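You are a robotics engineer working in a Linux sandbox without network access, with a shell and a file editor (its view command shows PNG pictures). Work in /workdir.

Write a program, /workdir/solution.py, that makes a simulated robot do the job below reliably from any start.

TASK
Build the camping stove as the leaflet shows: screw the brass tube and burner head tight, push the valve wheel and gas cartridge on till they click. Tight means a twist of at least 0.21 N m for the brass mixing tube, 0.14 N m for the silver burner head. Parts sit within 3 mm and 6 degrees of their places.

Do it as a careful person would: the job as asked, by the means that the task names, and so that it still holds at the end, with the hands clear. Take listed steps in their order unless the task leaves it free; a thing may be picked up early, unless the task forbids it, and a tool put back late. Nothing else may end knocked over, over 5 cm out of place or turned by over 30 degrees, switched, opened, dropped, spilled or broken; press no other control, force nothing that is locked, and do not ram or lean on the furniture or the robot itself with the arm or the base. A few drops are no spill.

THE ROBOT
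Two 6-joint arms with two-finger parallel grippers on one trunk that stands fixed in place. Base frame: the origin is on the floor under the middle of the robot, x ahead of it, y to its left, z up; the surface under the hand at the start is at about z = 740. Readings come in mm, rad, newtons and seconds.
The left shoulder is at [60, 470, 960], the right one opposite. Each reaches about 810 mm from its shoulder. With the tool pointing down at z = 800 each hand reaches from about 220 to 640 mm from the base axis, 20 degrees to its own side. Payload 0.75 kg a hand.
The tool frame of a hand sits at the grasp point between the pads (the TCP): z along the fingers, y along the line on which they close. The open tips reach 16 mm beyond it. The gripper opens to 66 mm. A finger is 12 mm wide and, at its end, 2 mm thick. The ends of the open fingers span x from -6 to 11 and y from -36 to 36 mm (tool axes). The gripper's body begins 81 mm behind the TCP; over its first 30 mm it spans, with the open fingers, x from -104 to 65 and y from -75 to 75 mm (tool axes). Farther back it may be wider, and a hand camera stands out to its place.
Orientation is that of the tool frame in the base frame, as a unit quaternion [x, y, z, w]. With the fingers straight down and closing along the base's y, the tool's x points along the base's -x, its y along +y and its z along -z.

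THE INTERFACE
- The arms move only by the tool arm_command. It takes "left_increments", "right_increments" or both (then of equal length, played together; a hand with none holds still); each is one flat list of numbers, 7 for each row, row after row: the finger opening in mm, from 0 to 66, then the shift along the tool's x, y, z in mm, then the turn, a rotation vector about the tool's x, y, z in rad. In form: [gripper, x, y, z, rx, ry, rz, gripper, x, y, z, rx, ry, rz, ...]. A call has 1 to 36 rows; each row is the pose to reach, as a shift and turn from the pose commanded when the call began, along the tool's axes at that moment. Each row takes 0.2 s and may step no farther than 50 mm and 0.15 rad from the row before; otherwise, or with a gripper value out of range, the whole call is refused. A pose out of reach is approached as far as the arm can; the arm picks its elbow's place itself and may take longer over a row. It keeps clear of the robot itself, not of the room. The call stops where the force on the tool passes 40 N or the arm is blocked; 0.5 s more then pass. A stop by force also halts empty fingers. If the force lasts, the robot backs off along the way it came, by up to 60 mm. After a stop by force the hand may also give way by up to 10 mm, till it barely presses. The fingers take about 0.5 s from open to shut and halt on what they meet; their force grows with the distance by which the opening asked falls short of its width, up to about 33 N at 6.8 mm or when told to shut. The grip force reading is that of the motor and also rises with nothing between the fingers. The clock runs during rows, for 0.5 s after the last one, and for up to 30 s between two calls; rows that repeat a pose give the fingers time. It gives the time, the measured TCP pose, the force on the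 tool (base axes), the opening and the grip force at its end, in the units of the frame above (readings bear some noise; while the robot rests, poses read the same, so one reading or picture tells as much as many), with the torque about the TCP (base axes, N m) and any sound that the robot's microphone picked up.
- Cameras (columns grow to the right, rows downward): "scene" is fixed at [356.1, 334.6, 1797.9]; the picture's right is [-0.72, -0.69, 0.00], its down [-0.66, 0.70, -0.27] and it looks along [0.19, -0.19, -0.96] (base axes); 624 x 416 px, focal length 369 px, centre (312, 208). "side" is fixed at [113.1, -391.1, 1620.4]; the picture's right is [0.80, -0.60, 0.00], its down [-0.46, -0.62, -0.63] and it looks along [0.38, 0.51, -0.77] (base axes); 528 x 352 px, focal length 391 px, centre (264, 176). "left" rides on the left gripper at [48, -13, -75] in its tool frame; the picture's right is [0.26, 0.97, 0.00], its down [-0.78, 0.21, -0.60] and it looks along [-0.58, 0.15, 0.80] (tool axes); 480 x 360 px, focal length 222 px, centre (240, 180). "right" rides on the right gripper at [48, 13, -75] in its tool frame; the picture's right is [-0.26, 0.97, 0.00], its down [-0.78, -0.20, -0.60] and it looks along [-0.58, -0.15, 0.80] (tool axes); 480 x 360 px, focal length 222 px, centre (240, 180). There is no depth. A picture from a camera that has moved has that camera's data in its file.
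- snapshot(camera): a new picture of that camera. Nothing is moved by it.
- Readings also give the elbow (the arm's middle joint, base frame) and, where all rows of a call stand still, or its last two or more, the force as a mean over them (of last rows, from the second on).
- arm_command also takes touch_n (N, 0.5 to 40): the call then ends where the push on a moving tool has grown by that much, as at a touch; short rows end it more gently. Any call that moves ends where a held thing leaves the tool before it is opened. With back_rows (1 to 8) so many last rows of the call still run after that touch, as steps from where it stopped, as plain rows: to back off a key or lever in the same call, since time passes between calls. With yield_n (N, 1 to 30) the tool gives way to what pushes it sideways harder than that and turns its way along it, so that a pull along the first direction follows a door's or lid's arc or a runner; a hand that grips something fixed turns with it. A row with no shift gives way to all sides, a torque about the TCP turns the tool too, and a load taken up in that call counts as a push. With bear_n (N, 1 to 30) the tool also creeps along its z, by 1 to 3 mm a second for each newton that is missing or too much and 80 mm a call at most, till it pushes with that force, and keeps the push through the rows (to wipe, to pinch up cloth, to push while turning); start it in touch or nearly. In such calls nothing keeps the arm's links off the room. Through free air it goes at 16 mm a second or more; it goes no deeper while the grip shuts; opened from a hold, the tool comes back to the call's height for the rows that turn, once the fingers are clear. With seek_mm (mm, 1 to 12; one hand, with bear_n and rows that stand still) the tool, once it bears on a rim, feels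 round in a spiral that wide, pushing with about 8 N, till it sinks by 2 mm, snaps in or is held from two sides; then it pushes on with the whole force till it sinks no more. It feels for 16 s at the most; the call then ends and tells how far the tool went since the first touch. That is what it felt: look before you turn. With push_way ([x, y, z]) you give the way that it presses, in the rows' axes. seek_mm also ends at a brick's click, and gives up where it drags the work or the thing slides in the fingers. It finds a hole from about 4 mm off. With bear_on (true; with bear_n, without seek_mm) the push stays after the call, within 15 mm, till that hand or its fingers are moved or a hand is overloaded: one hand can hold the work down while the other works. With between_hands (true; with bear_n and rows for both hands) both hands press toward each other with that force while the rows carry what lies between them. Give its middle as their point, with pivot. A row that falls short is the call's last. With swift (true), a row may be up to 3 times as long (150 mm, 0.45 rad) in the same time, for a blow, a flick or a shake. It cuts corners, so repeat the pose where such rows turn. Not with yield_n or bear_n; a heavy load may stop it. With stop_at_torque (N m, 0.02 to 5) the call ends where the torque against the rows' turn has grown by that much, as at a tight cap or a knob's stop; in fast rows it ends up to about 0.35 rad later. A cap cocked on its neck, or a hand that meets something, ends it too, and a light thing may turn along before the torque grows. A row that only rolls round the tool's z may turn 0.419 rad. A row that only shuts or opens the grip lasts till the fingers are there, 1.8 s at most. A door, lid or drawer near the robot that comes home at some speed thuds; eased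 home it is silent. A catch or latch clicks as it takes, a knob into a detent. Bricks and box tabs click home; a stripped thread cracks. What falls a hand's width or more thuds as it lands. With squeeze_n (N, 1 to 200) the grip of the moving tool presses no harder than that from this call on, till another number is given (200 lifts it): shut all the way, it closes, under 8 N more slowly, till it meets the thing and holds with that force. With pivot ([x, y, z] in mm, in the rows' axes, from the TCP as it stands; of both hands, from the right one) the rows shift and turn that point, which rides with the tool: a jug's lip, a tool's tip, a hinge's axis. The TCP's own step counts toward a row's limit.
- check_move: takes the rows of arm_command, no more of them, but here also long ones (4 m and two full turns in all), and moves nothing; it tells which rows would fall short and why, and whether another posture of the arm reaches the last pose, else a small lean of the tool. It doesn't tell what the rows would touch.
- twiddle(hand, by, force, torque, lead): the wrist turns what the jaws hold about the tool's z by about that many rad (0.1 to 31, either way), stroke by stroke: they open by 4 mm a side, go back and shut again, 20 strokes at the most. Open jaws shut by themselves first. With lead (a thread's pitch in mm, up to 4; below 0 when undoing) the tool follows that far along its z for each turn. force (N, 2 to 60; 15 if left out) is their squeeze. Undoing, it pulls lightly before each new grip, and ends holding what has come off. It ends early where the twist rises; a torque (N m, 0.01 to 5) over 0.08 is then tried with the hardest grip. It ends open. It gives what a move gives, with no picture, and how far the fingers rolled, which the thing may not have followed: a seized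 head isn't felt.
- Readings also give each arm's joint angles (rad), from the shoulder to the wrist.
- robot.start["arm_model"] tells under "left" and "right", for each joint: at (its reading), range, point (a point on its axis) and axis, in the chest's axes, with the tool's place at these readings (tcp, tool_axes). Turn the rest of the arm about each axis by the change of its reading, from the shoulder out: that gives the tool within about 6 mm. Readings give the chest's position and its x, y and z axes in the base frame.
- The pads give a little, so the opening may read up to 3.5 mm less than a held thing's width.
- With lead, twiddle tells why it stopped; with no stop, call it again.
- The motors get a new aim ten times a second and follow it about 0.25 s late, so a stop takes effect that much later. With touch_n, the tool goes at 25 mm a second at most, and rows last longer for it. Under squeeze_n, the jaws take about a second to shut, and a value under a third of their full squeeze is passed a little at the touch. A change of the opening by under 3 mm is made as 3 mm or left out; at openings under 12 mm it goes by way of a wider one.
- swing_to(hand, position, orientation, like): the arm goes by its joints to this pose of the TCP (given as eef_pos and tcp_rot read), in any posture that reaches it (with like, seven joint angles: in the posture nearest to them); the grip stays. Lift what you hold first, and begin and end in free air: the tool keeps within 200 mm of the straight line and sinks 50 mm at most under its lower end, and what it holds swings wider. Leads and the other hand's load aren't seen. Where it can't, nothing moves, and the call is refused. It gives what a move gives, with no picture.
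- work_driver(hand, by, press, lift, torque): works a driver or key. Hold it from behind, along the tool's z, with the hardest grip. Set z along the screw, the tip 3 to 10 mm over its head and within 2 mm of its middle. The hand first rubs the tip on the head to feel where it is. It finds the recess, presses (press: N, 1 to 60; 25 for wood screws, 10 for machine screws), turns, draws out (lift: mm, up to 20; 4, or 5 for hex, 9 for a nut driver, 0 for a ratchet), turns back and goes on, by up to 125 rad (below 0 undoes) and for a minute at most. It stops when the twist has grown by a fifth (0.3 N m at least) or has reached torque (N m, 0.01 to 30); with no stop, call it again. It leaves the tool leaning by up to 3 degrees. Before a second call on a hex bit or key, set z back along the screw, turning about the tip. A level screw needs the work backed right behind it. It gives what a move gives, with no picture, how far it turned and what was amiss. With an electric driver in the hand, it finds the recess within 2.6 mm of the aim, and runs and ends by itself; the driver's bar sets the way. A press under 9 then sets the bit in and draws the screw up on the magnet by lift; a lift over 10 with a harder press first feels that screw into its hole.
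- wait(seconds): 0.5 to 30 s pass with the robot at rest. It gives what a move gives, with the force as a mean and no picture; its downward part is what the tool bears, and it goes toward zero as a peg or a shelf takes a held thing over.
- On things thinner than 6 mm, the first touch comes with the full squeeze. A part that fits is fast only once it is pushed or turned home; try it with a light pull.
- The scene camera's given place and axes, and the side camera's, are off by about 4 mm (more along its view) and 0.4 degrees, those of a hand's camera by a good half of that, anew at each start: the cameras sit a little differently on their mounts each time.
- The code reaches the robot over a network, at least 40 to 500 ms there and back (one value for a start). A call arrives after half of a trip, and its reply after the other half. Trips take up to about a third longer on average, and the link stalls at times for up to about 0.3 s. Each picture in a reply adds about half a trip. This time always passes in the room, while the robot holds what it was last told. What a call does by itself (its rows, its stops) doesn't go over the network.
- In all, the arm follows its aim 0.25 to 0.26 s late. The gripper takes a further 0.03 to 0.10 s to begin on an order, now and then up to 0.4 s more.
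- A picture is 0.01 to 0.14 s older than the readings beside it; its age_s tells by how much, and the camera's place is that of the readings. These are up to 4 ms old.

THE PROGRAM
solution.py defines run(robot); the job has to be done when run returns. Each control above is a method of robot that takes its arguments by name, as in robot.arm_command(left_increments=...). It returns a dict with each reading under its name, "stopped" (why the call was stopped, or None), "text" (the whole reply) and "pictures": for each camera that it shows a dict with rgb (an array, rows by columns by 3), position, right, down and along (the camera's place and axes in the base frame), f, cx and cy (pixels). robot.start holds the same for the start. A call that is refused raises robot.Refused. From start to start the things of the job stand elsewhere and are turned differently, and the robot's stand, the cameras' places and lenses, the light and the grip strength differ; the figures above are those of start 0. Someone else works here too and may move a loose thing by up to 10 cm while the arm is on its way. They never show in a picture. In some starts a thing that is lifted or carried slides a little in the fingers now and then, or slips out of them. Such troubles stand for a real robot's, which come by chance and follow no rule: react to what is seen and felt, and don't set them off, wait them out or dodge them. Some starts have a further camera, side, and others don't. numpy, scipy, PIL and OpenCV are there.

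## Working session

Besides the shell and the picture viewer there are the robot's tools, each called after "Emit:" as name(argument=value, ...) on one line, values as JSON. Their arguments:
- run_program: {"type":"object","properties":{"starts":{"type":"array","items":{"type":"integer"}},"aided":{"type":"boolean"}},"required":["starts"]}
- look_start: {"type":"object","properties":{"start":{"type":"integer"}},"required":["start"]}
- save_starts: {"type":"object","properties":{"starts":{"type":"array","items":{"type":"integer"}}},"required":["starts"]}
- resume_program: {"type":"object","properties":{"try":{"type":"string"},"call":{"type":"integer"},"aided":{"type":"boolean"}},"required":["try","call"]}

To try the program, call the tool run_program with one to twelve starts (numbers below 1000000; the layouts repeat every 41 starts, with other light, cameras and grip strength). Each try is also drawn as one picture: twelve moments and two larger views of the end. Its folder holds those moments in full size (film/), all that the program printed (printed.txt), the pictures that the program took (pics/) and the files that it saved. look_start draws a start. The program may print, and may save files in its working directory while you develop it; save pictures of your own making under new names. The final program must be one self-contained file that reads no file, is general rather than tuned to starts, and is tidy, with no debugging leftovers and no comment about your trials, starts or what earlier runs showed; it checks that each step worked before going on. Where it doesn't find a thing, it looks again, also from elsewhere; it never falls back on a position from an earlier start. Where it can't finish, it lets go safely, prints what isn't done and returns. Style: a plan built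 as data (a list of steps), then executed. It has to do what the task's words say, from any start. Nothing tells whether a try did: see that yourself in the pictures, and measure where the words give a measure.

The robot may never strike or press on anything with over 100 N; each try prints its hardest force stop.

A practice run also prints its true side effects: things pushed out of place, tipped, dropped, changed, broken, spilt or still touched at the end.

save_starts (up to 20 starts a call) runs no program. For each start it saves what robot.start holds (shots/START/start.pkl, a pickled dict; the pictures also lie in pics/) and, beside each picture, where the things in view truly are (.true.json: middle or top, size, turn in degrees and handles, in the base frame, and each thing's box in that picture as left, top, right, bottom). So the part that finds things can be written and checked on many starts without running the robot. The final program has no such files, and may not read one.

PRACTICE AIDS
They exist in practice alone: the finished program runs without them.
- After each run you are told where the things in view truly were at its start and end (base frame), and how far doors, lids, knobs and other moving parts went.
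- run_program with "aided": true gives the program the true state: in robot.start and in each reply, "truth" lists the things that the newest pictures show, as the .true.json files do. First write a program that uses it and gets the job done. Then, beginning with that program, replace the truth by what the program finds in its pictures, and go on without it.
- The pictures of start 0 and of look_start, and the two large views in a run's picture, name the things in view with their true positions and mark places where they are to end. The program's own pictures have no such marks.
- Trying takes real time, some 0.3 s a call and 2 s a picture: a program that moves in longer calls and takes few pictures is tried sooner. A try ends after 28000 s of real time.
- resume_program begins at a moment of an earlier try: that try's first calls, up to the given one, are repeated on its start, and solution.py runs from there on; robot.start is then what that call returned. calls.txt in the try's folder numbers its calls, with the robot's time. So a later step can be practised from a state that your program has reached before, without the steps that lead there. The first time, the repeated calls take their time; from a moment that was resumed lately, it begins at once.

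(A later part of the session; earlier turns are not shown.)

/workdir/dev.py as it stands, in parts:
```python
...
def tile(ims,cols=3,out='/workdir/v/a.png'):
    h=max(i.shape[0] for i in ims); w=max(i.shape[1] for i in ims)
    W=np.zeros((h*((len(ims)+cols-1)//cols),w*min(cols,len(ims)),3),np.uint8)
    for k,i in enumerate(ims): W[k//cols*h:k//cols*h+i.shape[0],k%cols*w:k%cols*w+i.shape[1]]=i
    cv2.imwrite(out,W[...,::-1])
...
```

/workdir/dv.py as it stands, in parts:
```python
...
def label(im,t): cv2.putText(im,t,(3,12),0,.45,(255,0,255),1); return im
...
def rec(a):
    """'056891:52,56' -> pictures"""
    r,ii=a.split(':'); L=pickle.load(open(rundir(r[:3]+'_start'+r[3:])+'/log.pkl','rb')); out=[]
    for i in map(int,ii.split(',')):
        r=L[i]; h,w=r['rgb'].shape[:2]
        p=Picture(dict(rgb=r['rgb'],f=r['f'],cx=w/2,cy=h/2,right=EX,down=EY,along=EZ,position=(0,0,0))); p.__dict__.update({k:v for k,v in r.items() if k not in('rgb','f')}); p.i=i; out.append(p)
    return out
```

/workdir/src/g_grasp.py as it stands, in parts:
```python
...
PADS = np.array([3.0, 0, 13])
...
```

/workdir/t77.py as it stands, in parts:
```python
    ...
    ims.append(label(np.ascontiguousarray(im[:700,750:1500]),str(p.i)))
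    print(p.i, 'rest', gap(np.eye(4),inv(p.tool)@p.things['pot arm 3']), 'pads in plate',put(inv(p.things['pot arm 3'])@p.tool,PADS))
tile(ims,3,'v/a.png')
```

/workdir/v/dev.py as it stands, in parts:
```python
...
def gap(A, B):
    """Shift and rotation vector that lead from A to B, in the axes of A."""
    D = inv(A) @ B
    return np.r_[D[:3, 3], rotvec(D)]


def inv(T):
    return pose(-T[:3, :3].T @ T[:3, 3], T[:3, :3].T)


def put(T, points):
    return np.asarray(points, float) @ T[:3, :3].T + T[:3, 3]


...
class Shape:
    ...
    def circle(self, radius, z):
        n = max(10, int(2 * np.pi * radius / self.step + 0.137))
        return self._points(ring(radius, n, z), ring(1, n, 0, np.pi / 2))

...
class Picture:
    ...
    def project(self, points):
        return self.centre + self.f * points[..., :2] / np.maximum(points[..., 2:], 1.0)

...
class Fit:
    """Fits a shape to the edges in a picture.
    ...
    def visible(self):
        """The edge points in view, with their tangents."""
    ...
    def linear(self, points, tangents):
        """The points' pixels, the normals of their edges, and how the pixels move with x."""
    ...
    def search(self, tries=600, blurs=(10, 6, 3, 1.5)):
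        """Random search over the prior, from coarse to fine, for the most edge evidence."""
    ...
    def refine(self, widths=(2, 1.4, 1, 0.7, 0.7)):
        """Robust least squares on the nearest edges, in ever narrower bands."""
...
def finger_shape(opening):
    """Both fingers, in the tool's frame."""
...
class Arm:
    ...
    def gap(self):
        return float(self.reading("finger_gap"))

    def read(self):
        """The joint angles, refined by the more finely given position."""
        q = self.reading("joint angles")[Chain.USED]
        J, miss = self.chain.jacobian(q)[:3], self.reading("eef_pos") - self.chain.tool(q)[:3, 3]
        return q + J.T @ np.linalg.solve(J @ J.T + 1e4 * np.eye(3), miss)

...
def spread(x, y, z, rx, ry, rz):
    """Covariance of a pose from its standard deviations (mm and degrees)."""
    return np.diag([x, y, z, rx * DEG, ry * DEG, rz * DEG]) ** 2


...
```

View /workdir/v/a.png

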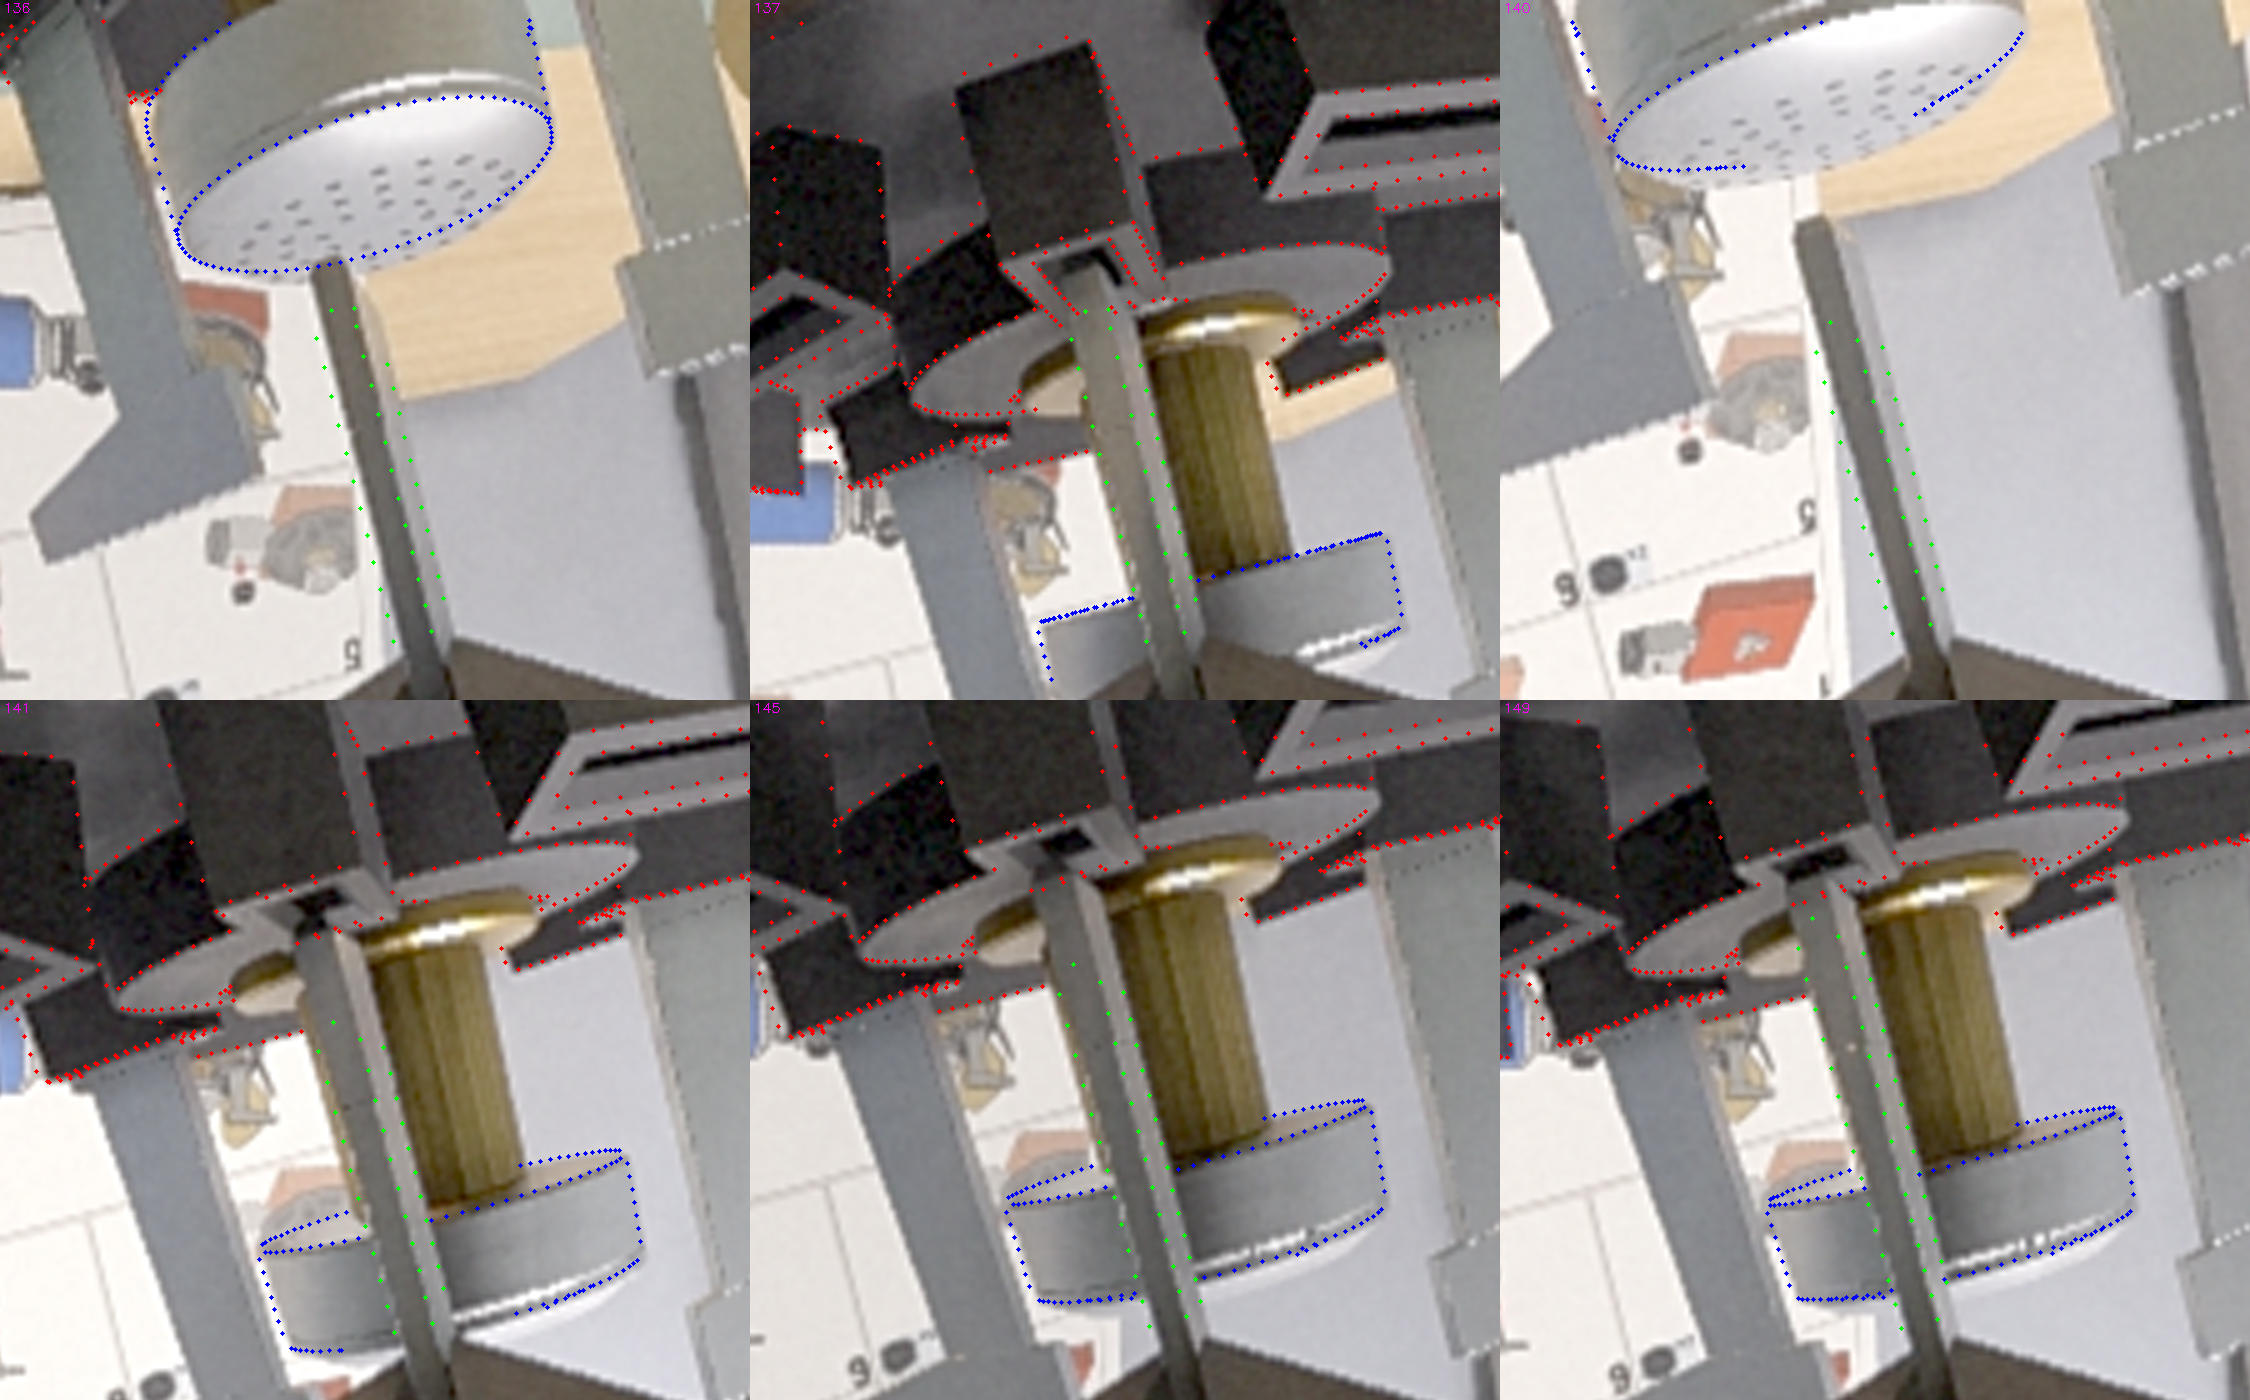

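```bash
cd /workdir && cat > t78.py <<'E'
exec(open('dv.py').read())
import sys
ps=rec(sys.argv[1])
ims=[]
for p in ps:
    f=[f for f in p.fits if f[0]=='shown'][-1]
    c=f[2].mean(0)
    im=cv2.resize((255*(p.rgb/255.)**.55).astype(np.uint8),None,fx=5,fy=5,interpolation=cv2.INTER_CUBIC)
    for u,v in f[2]: cv2.circle(im,(int(u*5),int(v*5)),2,(0,255,0),-1)
    x,y=int(np.clip(c[0]*5-350,0,1700)),int(np.clip(c[1]*5-350,0,1100))
    ims.append(label(np.ascontiguousarray(im[y:y+700,x:x+700]),f'{p.i} {f[3]:.2f}'))
    T=inv(p.otool)@p.cam@f[1]
    print(p.i,'rest by the fit',gap(np.eye(4),T),'pads in plate',put(inv(T),PADS))
tile(ims,3,'v/a.png')
E
python t78.py 060910:135,139,143,147,151
```

```text
135 rest by the fit [31.54  0.32 20.08 -2.58 -0.    1.79] pads in plate [-3.42  0.32 29.2 ]
139 rest by the fit [33.56  1.14 16.78  2.44  0.   -1.97] pads in plate [-2.77  1.03 30.67]
143 rest by the fit [36.95  0.39 20.22  2.42  0.   -2.  ] pads in plate [ 0.76  0.28 34.7 ]
147 rest by the fit [39.98 -0.05 24.45  2.42 -0.   -2.01] pads in plate [ 4.45 -0.05 38.46]
151 rest by the fit [40.5   0.43 19.07  2.3  -0.01 -2.14] pads in plate [ 3.29  0.45 37.85]
```

View /workdir/v/a.png

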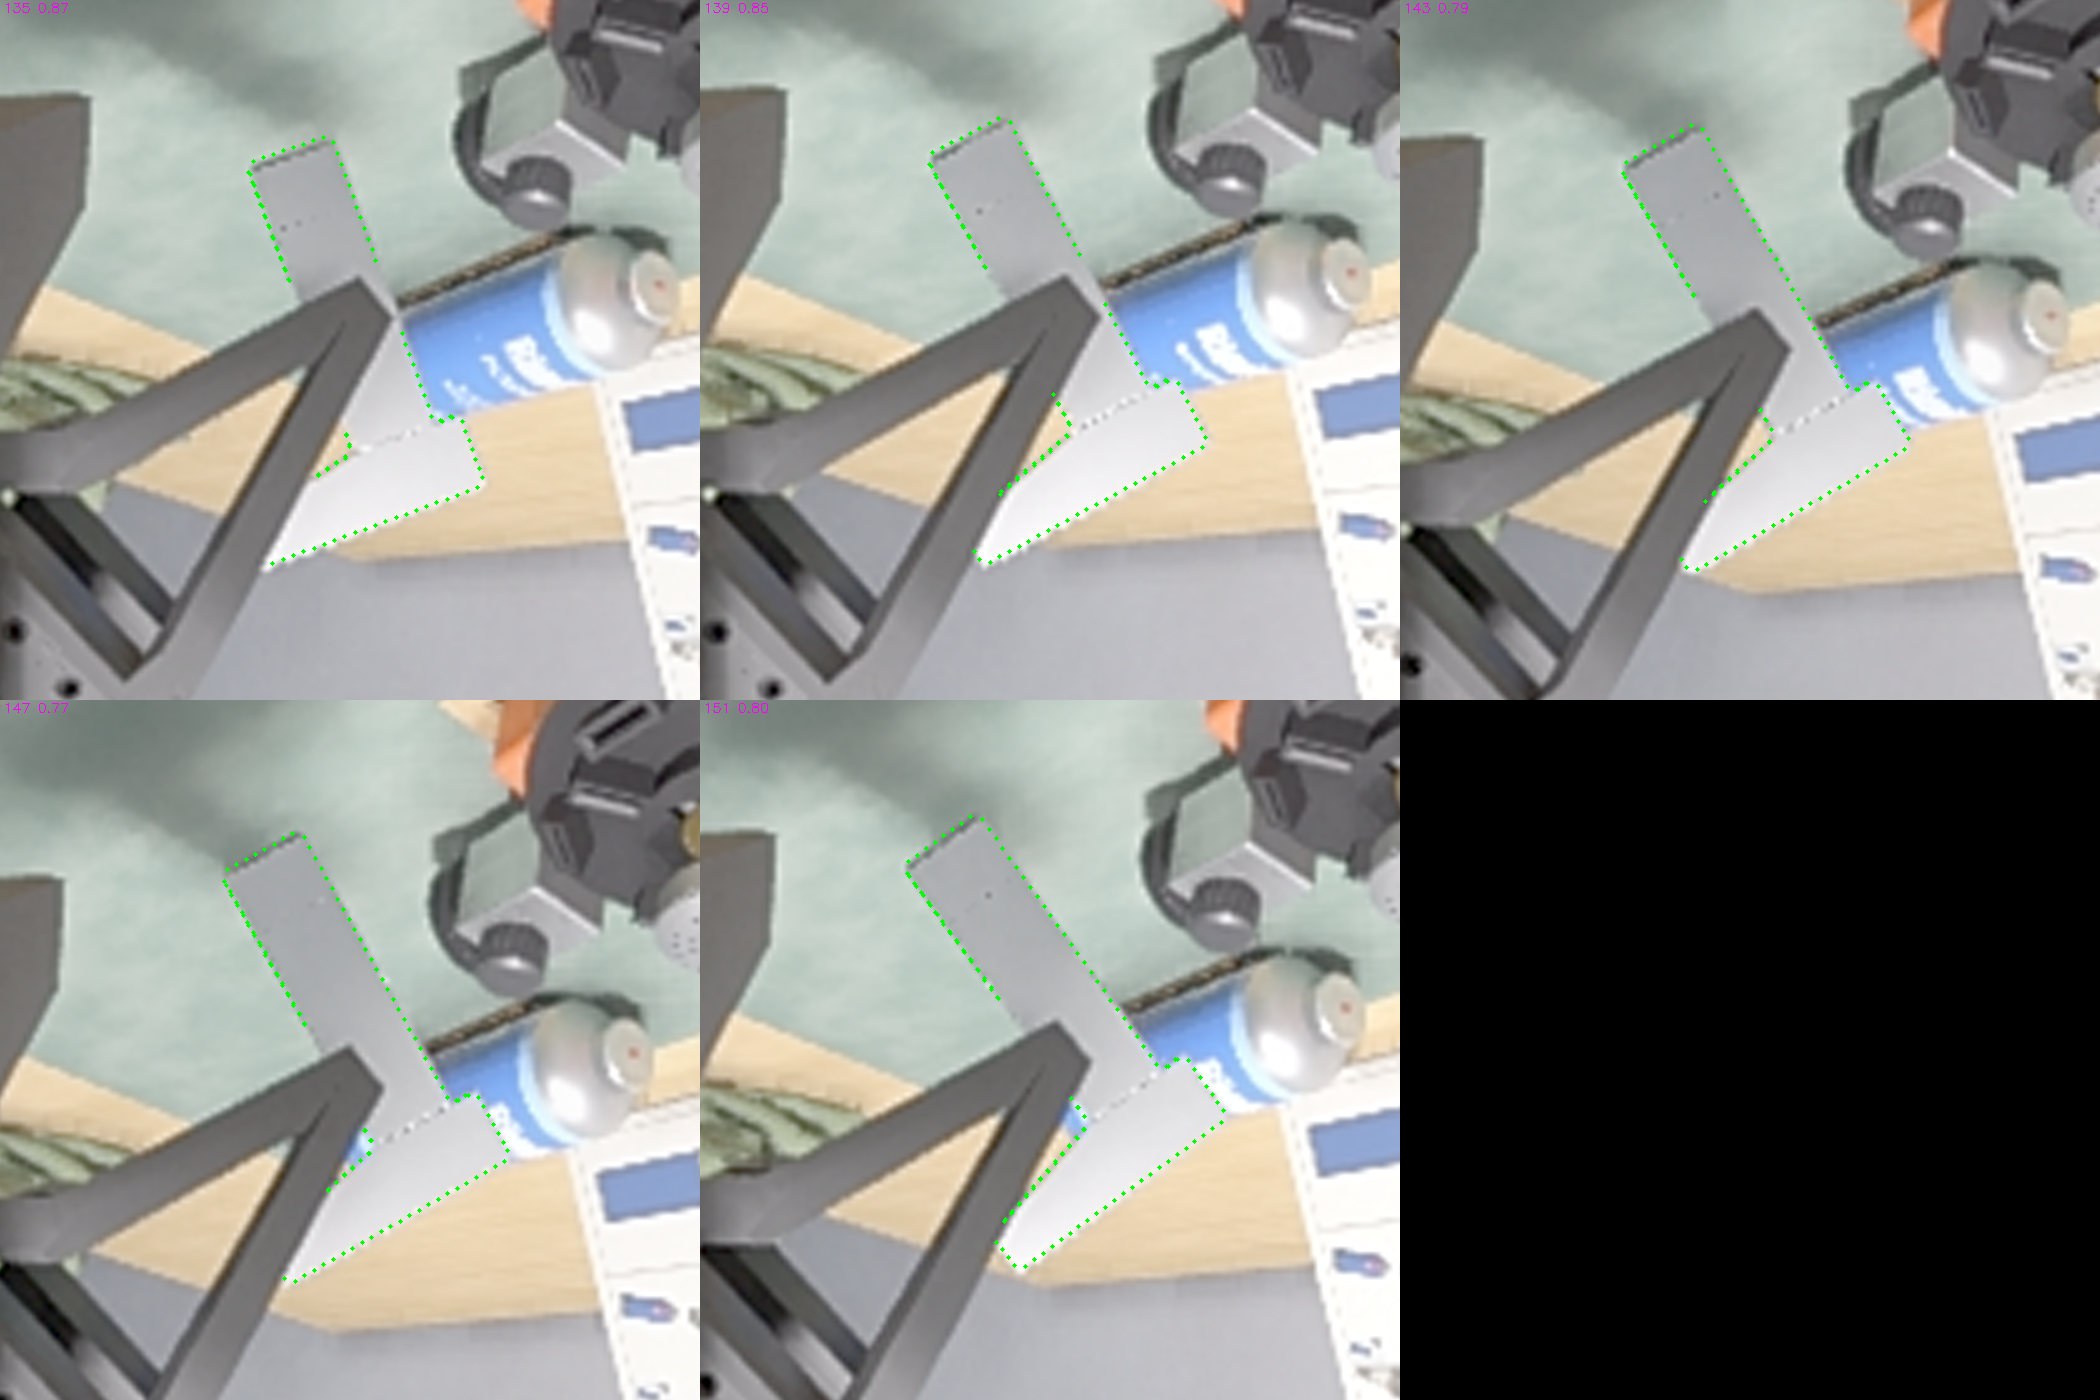

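```bash
cd /workdir && cat > t79.py <<'E'
exec(open('dv.py').read())
import sys
ims=[]
for a in sys.argv[1:]:
  for p in rec(a):
    sh=[f for f in p.fits if f[0]=='shown']
    if sh:
        T=inv(p.cam)@p.otool; S=finger_shape(round(p.ogap)); scrn=[]
    else:
        T=inv(p.cam)@p.tool; S=finger_shape(round(p.gap)); scrn=[]
    f=Fit(p,S,T,spread(3,3,3,1,1,1),scrn); pts=f.linear(*f.visible())[0]
    g=Fit(p,S,T,spread(3,3,3,.5,.5,.5),scrn).search().refine()
    print(a[:6],p.i,p.side,'shown' if sh else 'own',g.count,round(g.support,2),g.x*[1,1,1,57,57,57],'seat err',p.error[11:14])
    c=p.project(put(T,[PADS]))[0]
    im=cv2.resize((255*(p.rgb/255.)**.55).astype(np.uint8),None,fx=4,fy=4,interpolation=cv2.INTER_CUBIC)
    for u,v in pts: cv2.circle(im,(int(u*4),int(v*4)),2,(0,255,0),-1)
    x,y=int(np.clip(c[0]*4-350,0,1220)),int(np.clip(c[1]*4-250,0,900))
    ims.append(label(np.ascontiguousarray(im[y:y+500,x:x+700]),f'{p.i}'))
tile(ims,3,'v/a.png')
E
python t79.py 060910:135,139,134,136,125,124
```

```text
060910 135 left shown 0 0.0 [0. 0. 0. 0. 0. 0.] seat err [-0.35  0.64  1.43]
060910 139 left shown 0 0.0 [0. 0. 0. 0. 0. 0.] seat err [-0.37  0.67  1.41]
060910 134 right own 0 0.0 [0. 0. 0. 0. 0. 0.] seat err [-0.87  1.32 -0.44]
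060910 136 right own 0 0.0 [0. 0. 0. 0. 0. 0.] seat err [-0.87  1.32 -0.44]
060910 125 right shown 0 0.0 [0. 0. 0. 0. 0. 0.] seat err [-0.91  1.2  -0.35]
060910 124 left own 0 0.0 [0. 0. 0. 0. 0. 0.] seat err [-0.28  0.48  1.53]
```

View /workdir/v/a.png

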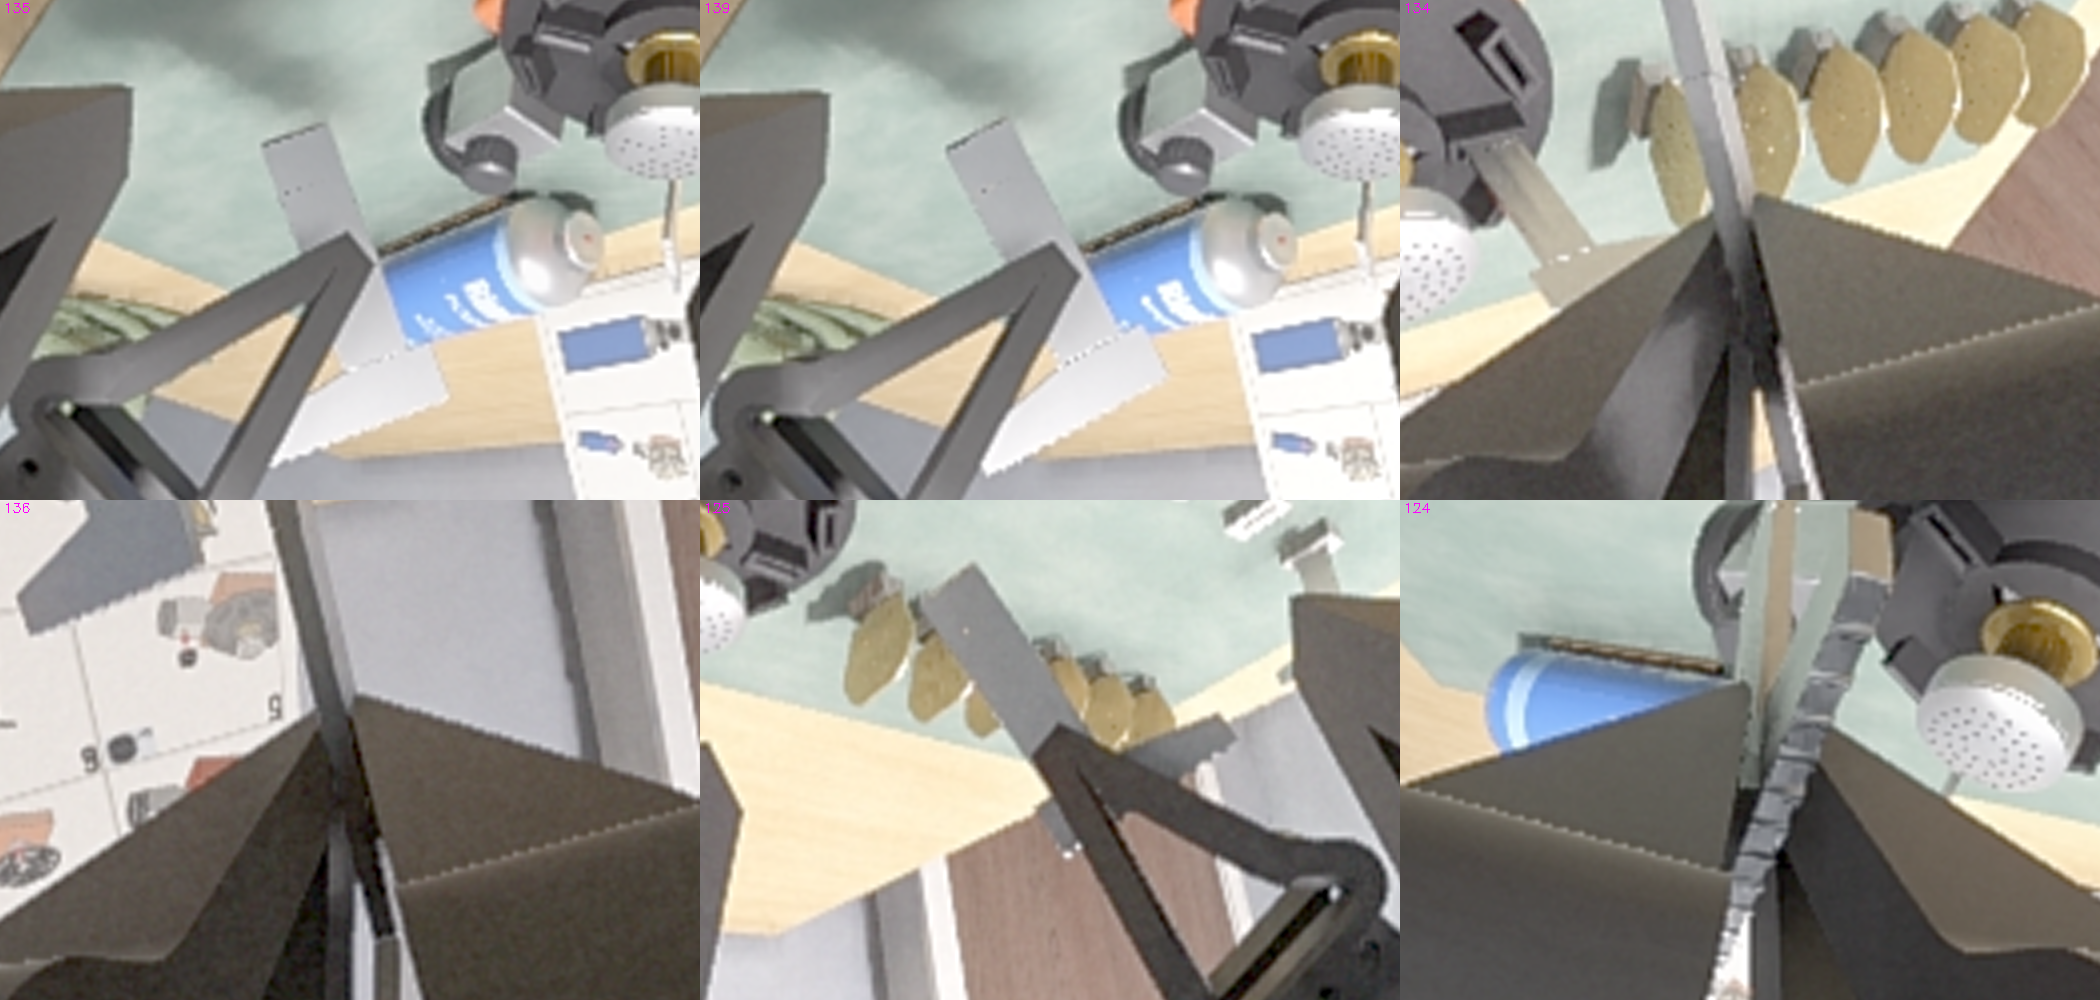

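```bash
cd /workdir; ls; wc -l src/*.py solution.py
```

```text
ba.py
ba_body.py
ba_dish.py
ba_finger.py
ba_plate.py
dev.py
dv.py
e21.py
e22.py
ed.py
ins.py
lint.py
mk.sh
mk2.sh
mkall.sh
mkfinal.py
mock.py
mont.py
old
ortho.py
p.py
p1.py
pics
rev.py
runs
shots
solution.py
src
start0
summ.py
sweep.sh
t.py
t10.py
t11.py
t12.py
t13.py
t14.py
t15.py
t16.py
t17.py
t18.py
t19.py
t2.py
t20.py
t21.py
t22.py
t23.py
t24.py
t25.py
t26.py
t27.py
t28.py
t29.py
t3.py
t30.py
t31.py
t32.py
t33.py
t34.py
t35.py
t36.py
t37.py
t38.py
t39.py
t4.py
t40.py
t41.py
t42.py
t43.py
t44.py
t45.py
t46.py
t47.py
t48.py
t49.py
t5.py
t50.py
t51.py
t52.py
t53.py
t54.py
t55.py
t56.py
t6.py
t60.py
t61.py
t62.py
t63.py
t64.py
t65.py
t66.py
t67.py
t68.py
t69.py
t7.py
t70.py
t71.py
t72.py
t73.py
t74.py
t75.py
t76.py
t77.py
t78.py
t79.py
t8.py
t9.py
tidy.py
v
vf.py
   226 src/a_geom.py
   169 src/b_vis.py
    78 src/c_kin.py
   124 src/d_things.py
     1 src/e0.py
     1 src/e14.py
    45 src/e15.py
    17 src/e16.py
    17 src/e17.py
    26 src/e18.py
    15 src/e19.py
     9 src/e20.py
    12 src/e21.py
     6 src/e22.py
   320 src/e_arm.py
    41 src/explib.py
   281 src/f_bench.py
   265 src/g_grasp.py
   230 src/h_find.py
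   577 src/i_skill.py
   269 src/j_plan.py
    65 src/x_dev.py
    49 src/x_exp.py
  2503 solution.py
  5346 total
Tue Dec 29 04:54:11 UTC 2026: regrips + touch_up (old/src21); run 060 = dev test
```

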